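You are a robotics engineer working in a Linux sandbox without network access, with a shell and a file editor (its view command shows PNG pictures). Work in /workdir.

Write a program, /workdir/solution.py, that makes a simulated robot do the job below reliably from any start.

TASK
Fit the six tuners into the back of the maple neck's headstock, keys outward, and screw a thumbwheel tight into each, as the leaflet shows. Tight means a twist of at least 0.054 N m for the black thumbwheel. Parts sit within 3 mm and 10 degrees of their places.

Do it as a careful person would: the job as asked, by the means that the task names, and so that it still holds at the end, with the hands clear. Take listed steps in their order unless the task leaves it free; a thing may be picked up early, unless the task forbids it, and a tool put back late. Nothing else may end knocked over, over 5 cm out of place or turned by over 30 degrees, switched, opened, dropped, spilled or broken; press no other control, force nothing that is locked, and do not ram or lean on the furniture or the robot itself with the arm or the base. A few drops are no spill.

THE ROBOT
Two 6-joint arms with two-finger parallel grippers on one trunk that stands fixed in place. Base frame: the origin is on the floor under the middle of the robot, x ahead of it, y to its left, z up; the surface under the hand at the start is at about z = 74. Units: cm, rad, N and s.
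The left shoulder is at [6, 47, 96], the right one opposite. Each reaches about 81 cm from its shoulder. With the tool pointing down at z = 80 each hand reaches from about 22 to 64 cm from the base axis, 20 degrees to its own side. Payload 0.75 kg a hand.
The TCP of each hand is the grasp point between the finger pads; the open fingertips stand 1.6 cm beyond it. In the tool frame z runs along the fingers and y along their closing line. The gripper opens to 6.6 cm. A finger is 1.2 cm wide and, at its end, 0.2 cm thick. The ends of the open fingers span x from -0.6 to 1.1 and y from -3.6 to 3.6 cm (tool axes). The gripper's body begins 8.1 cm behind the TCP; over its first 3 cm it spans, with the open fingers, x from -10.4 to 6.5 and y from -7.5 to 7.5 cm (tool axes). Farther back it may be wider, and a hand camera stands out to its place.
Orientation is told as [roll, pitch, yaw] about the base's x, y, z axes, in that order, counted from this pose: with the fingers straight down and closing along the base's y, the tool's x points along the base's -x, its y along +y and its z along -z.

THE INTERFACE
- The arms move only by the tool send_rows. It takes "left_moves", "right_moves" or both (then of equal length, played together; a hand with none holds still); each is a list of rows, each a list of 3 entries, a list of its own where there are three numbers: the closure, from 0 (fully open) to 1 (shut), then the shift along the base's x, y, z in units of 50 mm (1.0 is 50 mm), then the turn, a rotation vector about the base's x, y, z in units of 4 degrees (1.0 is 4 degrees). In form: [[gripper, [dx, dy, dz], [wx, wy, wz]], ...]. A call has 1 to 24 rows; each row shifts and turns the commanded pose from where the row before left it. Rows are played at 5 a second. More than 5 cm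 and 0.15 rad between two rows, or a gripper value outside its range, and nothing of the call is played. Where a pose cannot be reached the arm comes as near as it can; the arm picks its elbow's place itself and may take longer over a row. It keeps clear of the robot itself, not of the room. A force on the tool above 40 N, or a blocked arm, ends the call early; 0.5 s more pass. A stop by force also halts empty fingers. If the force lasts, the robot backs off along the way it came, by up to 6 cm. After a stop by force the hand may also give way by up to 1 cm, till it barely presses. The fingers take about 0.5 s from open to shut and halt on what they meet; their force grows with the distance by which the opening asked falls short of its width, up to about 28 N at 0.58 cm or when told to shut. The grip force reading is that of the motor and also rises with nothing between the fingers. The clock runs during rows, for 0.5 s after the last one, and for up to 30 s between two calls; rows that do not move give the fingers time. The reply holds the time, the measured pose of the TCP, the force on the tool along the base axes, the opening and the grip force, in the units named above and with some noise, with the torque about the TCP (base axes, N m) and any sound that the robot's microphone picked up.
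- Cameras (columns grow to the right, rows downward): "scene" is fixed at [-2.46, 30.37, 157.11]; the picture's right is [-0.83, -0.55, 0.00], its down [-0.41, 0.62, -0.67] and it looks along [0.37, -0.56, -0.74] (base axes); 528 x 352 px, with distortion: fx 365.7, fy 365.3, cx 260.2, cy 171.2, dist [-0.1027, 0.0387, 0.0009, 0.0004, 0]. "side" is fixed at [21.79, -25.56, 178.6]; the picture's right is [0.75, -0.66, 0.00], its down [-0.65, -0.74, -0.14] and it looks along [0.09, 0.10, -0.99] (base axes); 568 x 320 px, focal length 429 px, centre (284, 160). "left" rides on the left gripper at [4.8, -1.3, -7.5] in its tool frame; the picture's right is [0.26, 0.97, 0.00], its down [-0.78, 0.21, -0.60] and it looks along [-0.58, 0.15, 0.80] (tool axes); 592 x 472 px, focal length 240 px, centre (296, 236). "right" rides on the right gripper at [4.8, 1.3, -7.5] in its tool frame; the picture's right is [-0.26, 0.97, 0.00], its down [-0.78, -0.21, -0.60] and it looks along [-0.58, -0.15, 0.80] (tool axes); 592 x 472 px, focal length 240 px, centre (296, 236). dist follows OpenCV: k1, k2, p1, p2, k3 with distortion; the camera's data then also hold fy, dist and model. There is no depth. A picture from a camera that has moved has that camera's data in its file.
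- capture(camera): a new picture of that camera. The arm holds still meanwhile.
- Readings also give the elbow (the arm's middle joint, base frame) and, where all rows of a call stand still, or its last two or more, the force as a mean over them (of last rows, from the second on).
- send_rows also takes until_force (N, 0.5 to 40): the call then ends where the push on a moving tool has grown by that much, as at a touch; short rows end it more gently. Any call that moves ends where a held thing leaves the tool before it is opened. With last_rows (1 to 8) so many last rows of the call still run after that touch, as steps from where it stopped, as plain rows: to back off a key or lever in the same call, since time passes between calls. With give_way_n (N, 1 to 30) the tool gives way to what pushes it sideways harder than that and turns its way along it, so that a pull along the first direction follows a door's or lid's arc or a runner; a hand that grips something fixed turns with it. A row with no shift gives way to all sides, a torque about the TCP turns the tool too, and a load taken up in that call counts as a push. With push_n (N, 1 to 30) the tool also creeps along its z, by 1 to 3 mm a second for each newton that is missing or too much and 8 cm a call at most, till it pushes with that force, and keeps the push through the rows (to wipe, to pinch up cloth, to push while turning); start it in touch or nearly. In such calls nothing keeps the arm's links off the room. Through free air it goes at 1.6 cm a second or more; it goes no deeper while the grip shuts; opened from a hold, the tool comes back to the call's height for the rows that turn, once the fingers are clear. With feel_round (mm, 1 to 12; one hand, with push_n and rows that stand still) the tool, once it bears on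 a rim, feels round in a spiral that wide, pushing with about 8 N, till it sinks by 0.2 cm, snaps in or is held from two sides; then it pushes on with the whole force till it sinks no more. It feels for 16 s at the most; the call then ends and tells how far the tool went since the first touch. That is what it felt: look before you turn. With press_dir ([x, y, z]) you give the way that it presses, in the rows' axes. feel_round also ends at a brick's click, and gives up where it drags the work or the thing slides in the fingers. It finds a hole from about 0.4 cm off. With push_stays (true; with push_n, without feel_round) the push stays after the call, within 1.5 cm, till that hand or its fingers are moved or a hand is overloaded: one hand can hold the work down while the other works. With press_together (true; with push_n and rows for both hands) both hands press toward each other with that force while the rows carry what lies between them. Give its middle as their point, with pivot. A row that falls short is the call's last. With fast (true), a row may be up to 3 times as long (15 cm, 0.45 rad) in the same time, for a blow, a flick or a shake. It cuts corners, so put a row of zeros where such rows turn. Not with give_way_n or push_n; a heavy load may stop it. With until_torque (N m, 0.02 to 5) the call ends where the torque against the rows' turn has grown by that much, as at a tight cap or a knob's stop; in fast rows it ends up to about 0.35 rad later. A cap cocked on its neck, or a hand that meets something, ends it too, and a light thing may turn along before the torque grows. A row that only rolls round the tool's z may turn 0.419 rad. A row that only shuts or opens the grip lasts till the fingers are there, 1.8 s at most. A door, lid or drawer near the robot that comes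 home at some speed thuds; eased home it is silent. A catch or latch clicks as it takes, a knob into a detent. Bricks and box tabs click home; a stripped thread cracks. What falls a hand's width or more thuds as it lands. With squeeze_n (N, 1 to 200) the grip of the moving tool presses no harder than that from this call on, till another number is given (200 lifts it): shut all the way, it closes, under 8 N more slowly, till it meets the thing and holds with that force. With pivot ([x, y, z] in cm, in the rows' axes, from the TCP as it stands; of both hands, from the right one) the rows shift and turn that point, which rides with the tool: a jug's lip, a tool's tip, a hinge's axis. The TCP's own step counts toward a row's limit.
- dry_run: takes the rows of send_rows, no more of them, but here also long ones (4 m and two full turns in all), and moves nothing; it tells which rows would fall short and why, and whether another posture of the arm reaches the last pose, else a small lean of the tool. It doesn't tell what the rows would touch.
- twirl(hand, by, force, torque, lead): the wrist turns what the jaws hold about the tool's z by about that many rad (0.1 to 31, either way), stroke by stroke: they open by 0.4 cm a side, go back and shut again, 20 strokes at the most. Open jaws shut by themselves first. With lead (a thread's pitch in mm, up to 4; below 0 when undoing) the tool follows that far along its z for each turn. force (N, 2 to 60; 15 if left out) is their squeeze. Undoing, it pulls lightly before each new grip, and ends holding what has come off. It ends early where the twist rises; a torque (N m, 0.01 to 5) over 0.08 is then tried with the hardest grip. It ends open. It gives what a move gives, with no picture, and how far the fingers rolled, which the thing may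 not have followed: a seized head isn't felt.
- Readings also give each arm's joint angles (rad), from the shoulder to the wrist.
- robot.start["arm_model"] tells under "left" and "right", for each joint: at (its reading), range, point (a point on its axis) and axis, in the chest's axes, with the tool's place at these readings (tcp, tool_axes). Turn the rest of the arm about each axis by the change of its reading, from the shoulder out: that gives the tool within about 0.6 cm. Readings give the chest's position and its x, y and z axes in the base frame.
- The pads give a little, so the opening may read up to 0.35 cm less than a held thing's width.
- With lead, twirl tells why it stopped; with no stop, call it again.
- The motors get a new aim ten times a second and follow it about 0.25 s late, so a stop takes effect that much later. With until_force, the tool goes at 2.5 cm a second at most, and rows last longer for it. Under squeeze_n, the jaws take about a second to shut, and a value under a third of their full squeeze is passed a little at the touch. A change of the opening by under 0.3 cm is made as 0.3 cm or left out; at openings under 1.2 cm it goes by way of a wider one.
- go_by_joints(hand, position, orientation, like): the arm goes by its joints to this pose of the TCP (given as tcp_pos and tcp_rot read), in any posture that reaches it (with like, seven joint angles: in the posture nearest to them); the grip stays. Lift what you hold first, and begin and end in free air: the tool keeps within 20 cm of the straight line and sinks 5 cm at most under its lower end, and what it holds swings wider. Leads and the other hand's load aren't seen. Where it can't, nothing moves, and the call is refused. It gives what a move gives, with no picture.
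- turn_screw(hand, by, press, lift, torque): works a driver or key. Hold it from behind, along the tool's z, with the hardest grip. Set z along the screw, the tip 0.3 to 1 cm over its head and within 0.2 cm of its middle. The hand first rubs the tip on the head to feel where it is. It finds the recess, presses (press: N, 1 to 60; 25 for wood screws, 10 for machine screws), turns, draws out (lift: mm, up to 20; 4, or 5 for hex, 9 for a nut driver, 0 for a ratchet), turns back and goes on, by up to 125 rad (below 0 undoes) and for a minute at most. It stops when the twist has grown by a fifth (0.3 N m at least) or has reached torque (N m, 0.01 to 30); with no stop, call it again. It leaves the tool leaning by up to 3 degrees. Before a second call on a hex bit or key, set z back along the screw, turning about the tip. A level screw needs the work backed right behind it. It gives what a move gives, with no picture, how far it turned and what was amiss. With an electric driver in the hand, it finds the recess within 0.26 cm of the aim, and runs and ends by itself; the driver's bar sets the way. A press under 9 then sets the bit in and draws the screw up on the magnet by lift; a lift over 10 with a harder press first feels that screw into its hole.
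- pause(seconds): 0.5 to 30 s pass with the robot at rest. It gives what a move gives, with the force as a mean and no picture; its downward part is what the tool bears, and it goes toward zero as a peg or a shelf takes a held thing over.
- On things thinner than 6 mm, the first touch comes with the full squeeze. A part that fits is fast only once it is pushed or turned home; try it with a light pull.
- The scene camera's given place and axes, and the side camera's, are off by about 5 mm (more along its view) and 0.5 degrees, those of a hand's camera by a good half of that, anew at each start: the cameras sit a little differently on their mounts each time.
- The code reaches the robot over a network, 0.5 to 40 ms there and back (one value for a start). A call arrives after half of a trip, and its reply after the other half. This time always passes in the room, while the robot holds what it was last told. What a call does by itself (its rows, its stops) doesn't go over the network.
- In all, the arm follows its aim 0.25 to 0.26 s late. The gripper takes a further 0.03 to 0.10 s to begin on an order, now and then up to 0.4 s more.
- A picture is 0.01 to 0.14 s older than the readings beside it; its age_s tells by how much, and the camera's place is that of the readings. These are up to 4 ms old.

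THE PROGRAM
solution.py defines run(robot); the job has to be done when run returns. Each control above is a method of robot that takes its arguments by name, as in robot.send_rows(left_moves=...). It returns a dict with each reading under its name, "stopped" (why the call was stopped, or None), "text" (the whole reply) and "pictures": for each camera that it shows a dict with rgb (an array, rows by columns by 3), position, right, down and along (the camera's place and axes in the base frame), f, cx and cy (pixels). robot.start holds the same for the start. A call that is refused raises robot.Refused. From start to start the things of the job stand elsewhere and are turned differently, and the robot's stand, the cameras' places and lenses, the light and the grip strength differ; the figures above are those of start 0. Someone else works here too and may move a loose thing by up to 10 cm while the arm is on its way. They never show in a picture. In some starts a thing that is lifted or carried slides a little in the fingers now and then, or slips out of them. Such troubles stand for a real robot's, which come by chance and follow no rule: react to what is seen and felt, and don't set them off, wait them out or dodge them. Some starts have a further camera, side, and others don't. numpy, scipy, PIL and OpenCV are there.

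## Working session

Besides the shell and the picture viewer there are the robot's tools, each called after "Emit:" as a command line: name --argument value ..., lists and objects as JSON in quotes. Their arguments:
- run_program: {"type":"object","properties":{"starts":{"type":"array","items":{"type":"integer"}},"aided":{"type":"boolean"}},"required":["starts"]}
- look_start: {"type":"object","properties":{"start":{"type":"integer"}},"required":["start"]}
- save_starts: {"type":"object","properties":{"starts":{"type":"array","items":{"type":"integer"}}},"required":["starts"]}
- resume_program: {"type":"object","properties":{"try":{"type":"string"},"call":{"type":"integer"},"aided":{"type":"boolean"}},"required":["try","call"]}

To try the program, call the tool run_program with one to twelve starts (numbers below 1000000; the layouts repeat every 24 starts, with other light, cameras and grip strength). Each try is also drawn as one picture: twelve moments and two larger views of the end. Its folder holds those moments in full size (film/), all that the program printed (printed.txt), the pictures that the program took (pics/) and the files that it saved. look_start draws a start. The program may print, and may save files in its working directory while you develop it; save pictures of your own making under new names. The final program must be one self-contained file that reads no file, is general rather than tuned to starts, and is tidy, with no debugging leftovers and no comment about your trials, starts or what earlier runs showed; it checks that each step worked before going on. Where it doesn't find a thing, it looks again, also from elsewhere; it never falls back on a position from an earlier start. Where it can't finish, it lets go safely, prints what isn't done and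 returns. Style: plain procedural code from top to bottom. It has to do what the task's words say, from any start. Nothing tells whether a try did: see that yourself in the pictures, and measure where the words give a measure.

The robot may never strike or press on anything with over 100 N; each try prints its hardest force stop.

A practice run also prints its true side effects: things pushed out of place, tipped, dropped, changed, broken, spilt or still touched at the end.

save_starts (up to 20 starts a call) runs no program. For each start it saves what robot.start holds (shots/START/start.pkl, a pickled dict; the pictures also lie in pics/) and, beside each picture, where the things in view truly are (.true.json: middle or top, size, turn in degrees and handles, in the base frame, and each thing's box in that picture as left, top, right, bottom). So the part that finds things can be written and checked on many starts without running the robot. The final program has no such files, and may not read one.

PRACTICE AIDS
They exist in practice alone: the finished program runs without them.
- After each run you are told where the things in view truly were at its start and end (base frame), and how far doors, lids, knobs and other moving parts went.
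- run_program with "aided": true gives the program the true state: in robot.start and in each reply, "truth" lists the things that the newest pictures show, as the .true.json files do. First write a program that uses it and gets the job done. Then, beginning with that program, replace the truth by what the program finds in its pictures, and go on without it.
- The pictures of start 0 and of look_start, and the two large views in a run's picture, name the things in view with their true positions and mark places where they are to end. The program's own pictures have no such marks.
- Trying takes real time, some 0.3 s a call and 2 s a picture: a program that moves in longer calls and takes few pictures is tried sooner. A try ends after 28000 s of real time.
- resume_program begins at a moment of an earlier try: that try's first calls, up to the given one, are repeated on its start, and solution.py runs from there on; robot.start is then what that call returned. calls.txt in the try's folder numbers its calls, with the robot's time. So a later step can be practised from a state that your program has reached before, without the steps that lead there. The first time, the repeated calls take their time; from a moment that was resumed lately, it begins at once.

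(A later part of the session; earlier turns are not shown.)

```bash
cd /workdir && sed -n 1,520p sol.py
```

```text
"""Fit six tuners into a guitar headstock and screw a thumbwheel tight into each.

The right arm does the work, leaning its hand where the headstock lies beyond its
upright reach. Everything is found with the right hand's camera. Lengths are in cm.
"""
from types import SimpleNamespace

import cv2
import numpy as np
from scipy import ndimage
from scipy.optimize import least_squares
from scipy.spatial.transform import Rotation

UP = np.array([0.0, 0.0, 1.0])
TOOL_DOWN = np.diag([-1.0, 1.0, -1.0])

# The arm: links, joint limits, and the lever from each joint to the fingertips.
ELBOW_OFFSET, UPPER_ARM, FOREARM, HAND = 5.955, 30.0, 30.0, 19.97
REACH = 60.2
JOINT_MIN = np.array([-2.9, -1.7, 0.1, -2.95, -1.75, -2.95])
JOINT_MAX = np.array([2.9, 1.22, 3.0, 2.95, 2.1, 2.95])
JOINT_LEVER = np.array([60, 60, 35, 12, 21, 3])

# The hand. Its poses are those of the pinch point, just inside the fingertips.
PINCH = np.array([0.3, 0.0, 1.2])
FULL_OPENING = 6.6
# Sections of a finger in the tool frame: z, least x, greatest x, thickness.
FINGER = np.array([[1.62, -0.19, 0.79, 0.4], [-0.9, -1.12, 1.3, 1.46], [-3.2, -2.0, 1.95, 2.0],
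                   [-4.4, -2.45, 3.0, 2.1], [-6.2, -2.8, 3.0, 2.1]])
# Grids of x, y and z that outline the rest: rail, camera (twice), rear bracket (twice) and motor.
HAND_BODY = (((-2.3, 2.5), np.linspace(-7.5, 7.5, 7), (-8.1,)), ((5.7,), (0.3, 2.3), (-7.4,)),
             ((6.5,), (0.3, 2.3), (-8.5,)), ((-10.4,), (-3, -1, 1, 3), (-9.8,)),
             ((-12,), (-3, -1, 1, 3), (-12.3,)), ((-4, 3.3), (-3, 0, 3), (-10.5, -14, -18)))

# The headstock, in its own frame: x across, y toward the tip, z up from its back.
TABLE_Z = 74.0
FACE_Z = TABLE_Z + 4.6
POST_HOLES = np.array([[2.7 * side, 4.0 * k, 0] for side in (1, -1) for k in (-1, 0, 1)])
PIN_HOLES = POST_HOLES + np.outer(np.sign(POST_HOLES[:, 0]), [0.8, 0, 0]) + [0, 1.05, 0]
ALL_HOLES = np.vstack([POST_HOLES, PIN_HOLES])
HOLE_RADII = np.repeat([0.493, 0.17], 6)
WALL_Y = -56
# Boxes in the same frame, as middle, half size and the level of the top: the table, the headstock,
# the neck, its cradle's board and two pairs of cheeks, the leaflet, the next bench's tools and the wall.
FIXTURES = (((0, 0), (99, 99), TABLE_Z), ((0, 0.8), (4.4, 8.8), FACE_Z), ((0, -33), (2.7, 25), FACE_Z + 0.3),
            ((0, -24), (4.4, 33), TABLE_Z + 1), ((0, -16.7), (4, 1.8), TABLE_Z + 3.8),
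            ((0, -53), (4.5, 3), TABLE_Z + 3.8), ((34, 0), (20, 60), 105), ((0, 39), (60, 20), FACE_Z + 1.5),
            ((0, WALL_Y - 20), (99, 20), 200))
STAND_X, STAND_Z = 19, 84.5

# The blocks that the parts come in: half length and width, and the level of the top.
BLOCKS = (((8.25, 4), TABLE_Z + 3.2), ((6.6, 4), TABLE_Z + 1.6))
KINDS = ["treble", "bass", "wheel"]
COUNTS = {"treble": 3, "bass": 3, "wheel": 6}
# The leaflet's order, far side first; on each side the hole farthest from the arm comes first.
ORDER = (2, 1, 0, 5, 4, 3)

# Heights of a thumbwheel's middle over its tuner's seat: the stem entered, and screwed home.
WHEEL_ENTERED, WHEEL_HOME = 1.7, 1.4
# Its thread is three turns long; fingers that turn on past the stop slip at over twice the twist asked for.
NEAR_STOP, PAST_STOP = 2.4, 3.7

# Choosing grips: the most lean in degrees, how much wider than a part the fingers open.
MOST_LEAN = 67
TAKE_GAP, RELEASE_GAP, STROKE_GAP = 1.2, 0.7, 1.1
# A grip across the gear box's corner would turn a tuner that hangs free in a hole.
CORNER_WIDTH = 2.38
STOPOVER_COST = 3
PUSH_LENGTH = 5
# The soft arm presses when it is aimed beyond what it touches: how far, and how much inward.
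STROKE_PRESS, SEATING_PRESS, PRESS_SLANT = 0.8, 1.6, 0.25
# Where to aim at a hole, try after try: outward and sideways from its middle.
AIMS = ((0, 0), (-0.15, 0), (-0.25, -0.12), (0, 0.15))
MOST_SETBACKS = 25
SQUEEZE = {"treble": 200, "bass": 200, "wheel": 18}

# Views of one place, as swing from the arm's own heading, lean and distance.
CALIBRATION_VIEWS = ((0, 0, 13), (-40, 20, 13), (-42, 45, 14), (0, 45, 14), (45, 45, 14), (40, 15, 14), (0, 25, 20))
CLOSE_VIEWS = ((42, 25, 13), (0, -5, 13), (-42, 25, 13))


# ---------------------------------------------------------------- geometry

def turn(vector):
    return cv2.Rodrigues(np.asarray(vector, float))[0]


def turn_vector(rot):
    return Rotation.from_matrix(rot).as_rotvec()


def angle_between(rot, other):
    return np.linalg.norm(turn_vector(rot @ other.T))


def about_y(angle):
    return turn([0, angle, 0])


def about_z(angle):
    return turn([0, 0, angle])


def unit(vectors):
    return vectors / np.linalg.norm(vectors, axis=-1, keepdims=True)


def leaning(heading, lean, flipped=False):
    """Tool axes that lean toward a heading (degrees), the camera underneath unless flipped."""
    rot = about_z(np.radians(heading)) @ about_y(-np.radians(lean)) @ TOOL_DOWN
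    return rot @ about_z(np.pi) if flipped else rot


def finger_sections(opening):
    """The corners of both fingers, section by section, about the pinch point."""
    return np.array([[[[x, side * (opening / 2 + y), z] for x, y in ((a, 0), (a, thick), (b, thick), (b, 0))]
                      for z, a, b, thick in FINGER] for side in (-1, 1)]) - PINCH


def hand_points():
    """Points on the shut hand about the pinch point, and which way along y each goes as it opens."""
    sections = finger_sections(0)
    rings = [sections[:, k] + share * (sections[:, k + 1] - sections[:, k])
             for k, count in enumerate((6, 3, 1, 1)) for share in np.arange(count) / count]
    fingers = np.concatenate(rings, 1)
    body = np.array([[x, y, z] for xs, ys, zs in HAND_BODY for x in xs for y in ys for z in zs]) - PINCH
    return np.vstack([*fingers, body]), np.repeat([-1, 1, 0], [fingers.shape[1]] * 2 + [len(body)])


HAND_POINTS, HAND_SIDES = hand_points()


# ---------------------------------------------------------------- the arm

def forward(arm, q):
    """The pinch point, the tool axes and the Jacobian at these joint angles."""
    rot, point = np.eye(3), arm.shoulder
    axes, points = [], []
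    links = ([0, 0, 0], [ELBOW_OFFSET, 0, UPPER_ARM], [0, 0, FOREARM], [0, 0, 0], [0, 0, HAND], PINCH)
    for angle, axis, link in zip(q, (2, 1, 1, 2, 1, 2), links):
        axes.append(rot[:, axis])
        points.append(point)
        rot = rot @ (about_z(angle) if axis == 2 else about_y(angle))
        point = point + rot @ link
    return point, rot, np.vstack([np.cross(axes, point - np.array(points)).T, np.transpose(axes)])


def inverse(arm, point, rot, roll=0.0):
    """The joint angles for one pose or many, and the distance from shoulder to wrist.

    The elbow is up; of the wrist's two ways, it takes that with the forearm's roll nearer the given one.
    """
    wrist = point - rot @ (PINCH + HAND * UP) - arm.shoulder
    span, upper = np.linalg.norm(wrist, axis=-1), np.hypot(ELBOW_OFFSET, UPPER_ARM)
    crook = np.arctan2(ELBOW_OFFSET, UPPER_ARM)
    bend = np.arccos(np.clip((span ** 2 - upper ** 2 - FOREARM ** 2) / (2 * upper * FOREARM), -1, 1))
    rise = np.arctan2(FOREARM * np.sin(bend), upper + FOREARM * np.cos(bend))
    swing, pitch = np.arctan2(wrist[..., 1], wrist[..., 0]), np.arccos(wrist[..., 2] / span) - rise + bend
    forearm = Rotation.from_euler("ZY", np.stack([swing, pitch], -1).reshape(-1, 2)).as_matrix()
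    m = np.swapaxes(forearm.reshape(rot.shape), -1, -2) @ rot
    way = np.where(m[..., 0, 2] * np.cos(roll) + m[..., 1, 2] * np.sin(roll) < 0, -1, 1)
    q = [swing, pitch - bend - crook, bend + crook, np.arctan2(way * m[..., 1, 2], way * m[..., 0, 2]),
         way * np.arccos(np.clip(m[..., 2, 2], -1, 1)), np.arctan2(way * m[..., 2, 1], -way * m[..., 2, 0])]
    return np.stack(q, -1), span


def joint_path(arm, poses, roll):
    """The joint readings at which the hand truly has these poses, one after the other."""
    path = []
    for point, rot in poses:
        q = inverse(arm, point, rot, roll)[0]
        path.append(q - arm.joint_error)
        roll = q[3]
    return path


def room(arm, point, rot):
    """Roughly how many cm a pose lies within the arm's reach and its joints' limits, and off a straight wrist."""
    q, span = inverse(arm, point, rot)
    spare = np.minimum(q - arm.joint_error - JOINT_MIN, JOINT_MAX - q + arm.joint_error) * [20, 15, 20, 10, 10, 10]
    return np.min([REACH - span, spare.min(-1), 12 * (np.abs(q[..., 4]) - 0.08)], axis=0)


def note_reading(arm, reading):
    rot = Rotation.from_euler("xyz", reading["right_tcp_rot"]).as_matrix() @ TOOL_DOWN
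    arm.reading = reading
    arm.q = inverse(arm, reading["right_tcp_pos"] + rot @ PINCH, rot, reading["right_joint angles"][4])[0]
    arm.point, arm.rot, arm.jacobian = forward(arm, arm.q + arm.joint_error)
    arm.opening = reading["right_gripper_width"]


def tcp_pose(arm, q):
    point, rot, _ = forward(arm, q)
    return point - rot @ PINCH, rot


def softness(q):
    """Where each joint's aim lies from the joint at rest, and how far from there it starts to follow."""
    out = ELBOW_OFFSET * np.cos(q[1]) + UPPER_ARM * np.sin(q[1]) + FOREARM * np.sin(q[1] + q[2])
    return np.array([0, 2 - 0.56 * out, -6, 0, -1.5, 0]) / 1000, np.array([2.2, 5 + 0.32 * out, 3, 2, 2.5, 2.5]) / 1000


def go_by_joints(arm, q):
    """Go to nearby joint angles. This sets the commanded pose afresh, which rows only ever shift."""
    aim = q + softness(q)[0]
    position, rot = tcp_pose(arm, aim)
    orientation = Rotation.from_matrix(rot @ TOOL_DOWN).as_euler("xyz")
    try:
        reading = arm.robot.go_by_joints(hand="right", position=position.tolist(), orientation=orientation.tolist(),
                                         like=np.insert(aim, 2, 0).tolist())
    except arm.robot.Refused:
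        return False
    note_reading(arm, reading)
    arm.aim, arm.way, arm.doubt = aim, np.zeros(6), 0
    return True


def play(arm, aims, opening=None, **options):
    """Send joint aims as rows, with one opening or one for each. False if the robot stopped."""
    if opening is None:
        opening = arm.asked_opening
    position, rot = tcp_pose(arm, arm.aim)
    rows = []
    for aim, width in zip(aims, np.broadcast_to(opening, len(aims))):
        next_position, next_rot = tcp_pose(arm, aim)
        shift, spin = next_position - position, turn_vector(next_rot @ rot.T)
        count = int(max(np.linalg.norm(shift) / 4.9, np.linalg.norm(spin) / 0.147)) + 1
        row = [float(1 - width / FULL_OPENING), (shift / count / 5).tolist(),
               (spin / count / np.radians(4)).tolist()]
        rows += [row] * count
        position, rot = next_position, next_rot
    arm.asked_opening = width
    for first in range(0, len(rows), 24):
        try:
            note_reading(arm, arm.robot.send_rows(right_moves=rows[first:first + 24], **options))
        except arm.robot.Refused:
            arm.doubt = 1
            return False
        arm.doubt += 0.025
        if arm.reading["stopped"] or "commanded pose" in arm.reading["text"]:
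            arm.aim, arm.way, arm.doubt = arm.q + softness(arm.q)[0], np.zeros(6), 1
            return False
    arm.aim = inverse(arm, position + rot @ PINCH, rot, arm.q[3])[0]
    if np.linalg.norm(tcp_pose(arm, arm.q)[0] - position) > 4:
        arm.doubt = 1
        return False
    return True


def led(arm, path):
    """Aims that take up each joint's friction, lead it along a path, and then ease the shoulder."""
    aims, last, lead = [], arm.q, arm.aim - arm.q
    for q in path:
        sag, slack = softness(q)
        moving = np.clip(np.abs(q - last) / 0.002, 0, 1)
        arm.way = np.where(moving > 0.5, np.sign(q - last), arm.way)
        before, lead = lead, lead + moving * (sag + slack * np.sign(q - last) - lead)
        aims += [last + lead] * int(abs(lead[1] - before[1]) > 0.01 > abs(q[1] - last[1]) / 4) + [q + lead]
        last = q
    eased = aims[-1].copy()
    eased[1] = last[1] + sag[1]
    return aims + [aims[-1], eased]


def straight(arm, point, rot, step):
    spin = turn_vector(rot @ arm.rot.T)
    count = int(max(np.linalg.norm(point - arm.point) / step, np.linalg.norm(spin) / 0.12)) + 1
    return joint_path(arm, [(arm.point + share * (point - arm.point), turn(share * spin) @ arm.rot)
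                            for share in np.arange(1, count + 1) / count], arm.q[3])


def glide(arm, point, rot=None, step=0.5):
    """A short straight move."""
    return play(arm, led(arm, straight(arm, point, arm.rot if rot is None else rot, step)))


def travel(arm, point, rot, opening=None):
    """Go to a pose by way of the free air above the parts. False if the arm didn't get there."""
    floor = FACE_Z + (3.8 if arm.held is None else 7)
    if arm.doubt >= 1:
        if arm.point[2] < floor - 0.5:
            glide(arm, np.r_[arm.point[:2], floor + 0.5], step=1.5)
        go_by_joints(arm, arm.q)
    begin, end = (np.r_[p[:2], max(p[2], floor)] for p in (arm.point, point))
    path = straight(arm, begin, arm.rot, 1.5) if begin[2] > arm.point[2] else []
    kept = len(path)
    descent = joint_path(arm, [(p, rot) for p in np.linspace(point, end, int(np.ceil((end - point)[2] / 1.5)) + 1)], 0)
    first, last = path[-1] if path else arm.q, descent[-1]
    count = int(np.max(np.abs(last - first) / [0.07, 0.08, 0.14, 0.2, 0.13, 0.2])) + 2
    crossing = first[4] * last[4] < 0
    for share in np.arange(1, count + 1) / count:
        q = first + share * (last - first)
        here, axes, _ = forward(arm, q + arm.joint_error)
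        dip = max(floor - here[2], FACE_Z + 3 - here[2] - (HAND_POINTS @ axes[2]).min(), 0)
        q = q - [0, dip / 45 * (share < 1), 0, 0, 0, 0]
        if not crossing or q[4] * np.sign(first[4]) > 0.08:
            path.append(q)
        elif q[4] * np.sign(last[4]) > 0.08 or share == 1:
            if (path and not play(arm, led(arm, path))) or not go_by_joints(arm, q):
                return False
            path, kept, crossing = [q], 0, False
    aims = led(arm, path + descent[-2::-1])
    openings = [arm.asked_opening if k <= kept or opening is None else opening for k in range(len(aims))]
    return play(arm, aims, openings) and np.linalg.norm(point - arm.point) < 1.5


def nudge(arm, point, rot):
    """A fine step. The shoulder has the most friction, so it rests where the others can do the work."""
    weight = np.array([1, 1, 1, 3, 3, 3])
    jacobian = arm.jacobian * weight[:, None] * [1, 0, 1, 1, 1, 1]
    error = np.r_[point - arm.point, turn_vector(rot @ arm.rot.T)] * weight
    step = np.linalg.solve(jacobian.T @ jacobian + 0.3 * np.eye(6), jacobian.T @ error)
    if np.linalg.norm(error - jacobian @ step) > 0.08:
        return glide(arm, point, rot)
    sag, slack = softness(arm.q)
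    way = np.sign(step) * (np.abs(step) * JOINT_LEVER > 0.02)
    lead = arm.aim - arm.q + slack * (way - arm.way) * np.abs(way) * 0.75
    lead[1] = arm.aim[1] - arm.q[1]
    arm.way = np.where(way == 0, arm.way, way)
    return play(arm, [arm.q + lead + 0.9 * step * np.abs(way)] * 2)


def settle(arm, point, rot, across=0.08, upright=0.15):
    """Nudge until the hand is within these distances of a place. False if the robot stopped."""
    for _ in range(8):
        error = point - arm.point
        if np.linalg.norm(error[:2]) < across and abs(error[2]) < upright:
            break
        if not nudge(arm, point, rot):
            return False
    return True


def move_to(arm, point, rot, across=0.08, upright=0.15):
    """Glide to a pose and settle there. False if something is in the way."""
    return (glide(arm, point, rot) and np.linalg.norm(point - arm.point) < 1
            and settle(arm, point, rot, across, upright) and np.linalg.norm(point - arm.point) < 0.35 + upright)


def rise(arm, height):
    return glide(arm, arm.point + height * UP, step=0.7)


def relax(arm):
    """Stop pressing, so that the hand stays where it is when it opens."""
    if not go_by_joints(arm, arm.q):
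        arm.way = np.zeros(6)
        play(arm, [arm.q + softness(arm.q)[0]] * 2)


def grip(arm, opening, **options):
    return play(arm, [arm.aim] * 2, opening, **options)


def take_arm(robot):
    """Park the left hand out of the way and take charge of the right arm."""
    start = robot.start
    shoulder = np.add(start["arm_model"]["right"]["point"][1], np.round(start["chest position"], 1))
    arm = SimpleNamespace(robot=robot, shoulder=shoulder, joint_error=np.zeros(6), way=np.zeros(6),
                          asked_opening=FULL_OPENING, doubt=1, held=None, wall=-np.inf)
    note_reading(arm, start)
    arm.aim = arm.q
    picture = start["pictures"]["right"]
    axes = Rotation.from_matrix(np.transpose([picture["right"], picture["down"], picture["along"]])).as_matrix()
    arm.mount = arm.given_mount = ((picture["position"] - arm.point) @ arm.rot, arm.rot.T @ axes)
    shift = (np.array([28, 30, 108]) - start["left_tcp_pos"]) / 5
    count = int(np.linalg.norm(shift) / 0.9) + 1
    robot.send_rows(left_moves=[[0, (shift / count).tolist(), [0, 0, 0]]] * count)
    return arm


# ---------------------------------------------------------------- the hand's camera

def place_view(arm, view):
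    """Work out where the camera was, and which pixels the fingers leave free."""
    view.point, view.rot, _ = forward(arm, view.q + arm.joint_error)
    view.position, view.axes = view.point + view.rot @ arm.mount[0], view.rot @ arm.mount[1]
    free = np.zeros(view.rgb.shape[:2], np.uint8)
    free[:360] = 1
    sections = finger_sections(view.opening)
    for piece in np.concatenate([sections[:, :-1], sections[:, 1:]], 2).reshape(-1, 8, 3):
        pixels = project(view, view.point + piece @ view.rot.T)
        cv2.fillConvexPoly(free, cv2.convexHull(np.int32(pixels.round())), 0)
    view.free = np.float32(cv2.erode(free, np.ones((5, 5), np.uint8), borderValue=0))


def snap(arm):
    picture = arm.robot.capture(camera="right")["pictures"]["right"]
    rgb = cv2.GaussianBlur(picture["rgb"].astype(np.float32), (0, 0), 0.6)
    view = SimpleNamespace(rgb=rgb, tone=np.log(rgb + 25), corners=None, q=arm.q, opening=arm.opening,
                           focal=picture["f"], centre=np.array([picture["cx"], picture["cy"]]) - 0.5)
    place_view(arm, view)
    return view


def project(view, points):
    local = (points - view.position) @ view.axes
    return local[..., :2] / np.maximum(local[..., 2:], 0.1) * view.focal + view.centre


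def on_level(view, pixels, z):
    """Where the rays through pixels meet the level z."""
    flat = (np.asarray(pixels) - view.centre) / view.focal
    rays = np.concatenate([flat, np.ones(flat.shape[:-1] + (1,))], -1) @ view.axes.T
    return view.position + rays * (z - view.position[2]) / np.minimum(rays[..., 2:], -1e-3)


def sample(image, pixels):
    """The image's values at pixels, interpolated."""
    flat = np.float32(pixels).reshape(-1, pixels.shape[-2], 2)
    values = cv2.remap(image, flat, None, cv2.INTER_LINEAR, borderMode=cv2.BORDER_REPLICATE)
    return values.reshape(pixels.shape[:-1] + image.shape[2:])


def bearing(arm, point):
    return np.degrees(np.arctan2(*(point - arm.shoulder)[1::-1]))


def viewing_pose(arm, target, distance, heading, lean):
    """The least leaning pose in reach that shows a target in the picture's free upper half."""
    for more in range(0, 80, 4):
        rot = leaning(heading, min(lean + more, 48))
        ray = rot @ arm.mount[1] @ unit(np.array([0, -0.45, 1]))
        point = target - rot @ arm.mount[0] - ray * (distance + max(lean + more - 48, 0) / 2)
        point = point + ray * max(FACE_Z + 3.8 - point[2], 0) / ray[2]
        if room(arm, point, rot) > 0:
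            break
    return point, rot


def look_at(arm, target, distance, swing=0, lean=-5):
    """Take a picture of a place, from a heading that differs by swing from the arm's own."""
    for less in range(0, 90, 10):
        point, rot = viewing_pose(arm, target, distance, bearing(arm, target) + swing - less, lean)
        if point[1] + (HAND_POINTS @ rot[1]).min() > arm.wall + 2:
            break
    travel(arm, point, rot, FULL_OPENING)
    return snap(arm)


def finger_edges(opening):
    """Points on the fingers' outlines in the tool frame, and the edges' directions there."""
    near = np.array([0.768, opening / 2 + 0.009, 1.612]) - PINCH
    far = np.array([-0.173, opening / 2 + 0.009, 1.623]) - PINCH
    outer = near + [0, 0.38, 0]
    edges = ((far, near, 8), (far + [-1.274, 0.36, -3.5], far, 16), (outer, outer + [0.51, 1.06, -2.5], 16))
    points, ways = [], []
    for side in (-1, 1):
        for a, b, count in edges:
            points.append((a + (b - a) * np.linspace(0.12, 0.88, count)[:, None]) * [1, side, 1])
            ways.append(np.tile((b - a) * [side, 1, side], (count, 1)))
    return np.vstack(points), np.vstack(ways)


def rising_edges(gray, pixels, normals, reach):
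    """How far along each normal the steepest step from dark to light lies, and its strength."""
    steps = np.arange(-reach - 1.5, reach + 1.51, 0.25)
    values = sample(gray, pixels[:, None] + steps[:, None] * normals[:, None])
    slope = ndimage.gaussian_filter1d(values, 2, axis=1, order=1)
    rows, best = np.arange(len(pixels)), slope[:, 6:-6].argmax(1) + 6
    a, b, c = (slope[rows, best + k] for k in (-1, 0, 1))
    offset = steps[best] + 0.25 * np.clip(0.5 * (a - c) / np.minimum(a - 2 * b + c, -1e-6), -1, 1)
    return offset, b / (values[rows, best] + 10)


def calibrate_mount(arm, views):
    """Find where the camera truly sits from the outlines of the fingers."""
    mount, axes = arm.mount
    for reach in (14, 8, 4, 2, 2):
        seen = []
        for view in views:
            eye = SimpleNamespace(position=mount, axes=axes, focal=view.focal, centre=view.centre)
            points, ways = finger_edges(view.opening)
            pixels = project(eye, points)
            normals = unit(project(eye, points + 0.01 * ways) - pixels)[:, ::-1] * [1, -1]
            offset, strength = rising_edges(view.rgb.mean(2), pixels, normals, reach)
            good = strength > 0.012
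            seen.append((points[good], (pixels + offset[:, None] * normals)[good], normals[good]))
        points, pixels, normals = (np.vstack(part) for part in zip(*seen))

        def misfit(position):
            eye.position = position
            return np.r_[((project(eye, points) - pixels) * normals).sum(1), position - arm.given_mount[0]]

        mount = least_squares(misfit, mount, loss="soft_l1", f_scale=0.4).x
    arm.mount = arm.finger_mount = (mount, axes)


# ---------------------------------------------------------------- the headstock

def hole_rims(view):
    """The rims of the dark round holes in light wood, as rings of pixels."""
    red = np.ascontiguousarray(view.rgb[..., 0])
    around = cv2.morphologyEx(red, cv2.MORPH_CLOSE, np.ones((45, 45), np.uint8))
    angles = np.linspace(0, 2 * np.pi, 24, endpoint=False)
    circle, steps = np.c_[np.cos(angles), np.sin(angles)], np.arange(-2.5, 3.6, 0.25)
    rims = []
    for share in (0.45, 0.6, 0.72):
        count, labels, stats, middles = cv2.connectedComponentsWithStats(np.uint8(red < share * around))
        for k in range(1, count):
            x, y, w, h, area = stats[k]
            if not 4 <= area <= 2500 or min(x, y, red.shape[1] - x - w, red.shape[0] - y - h) < 3:
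                continue
            if any(np.linalg.norm(middles[k] - rim.mean(0)) < 3 + 0.3 * area ** 0.5 for rim in rims):
                continue
            spread = np.cov(np.nonzero(labels[y:y + h, x:x + w].T == k)) + np.eye(2) / 12
            variance, axes = np.linalg.eigh(spread)
            radii = 2 * np.sqrt(variance)
            if area < 0.85 * np.pi * radii.prod() or radii[0] < 0.25 * radii[1]:
                continue
            ring, normals = middles[k] + (circle * radii) @ axes.T, unit((circle / radii) @ axes.T)
            colours = sample(view.rgb, ring[:, None] + steps[:, None] * normals[:, None])
            r, g, b = colours[:, -1].T
            if np.mean((r > 1.15 * g) & (r > 1.5 * b)) < 0.9:
                continue
            rim = []
            for pixel, normal, values in zip(ring, normals, colours[..., 0]):
                half = (values.min() + values[-3:].mean()) / 2
                dark = np.nonzero(values < half)[0]
                if len(dark) and dark[-1] < len(steps) - 1:
```

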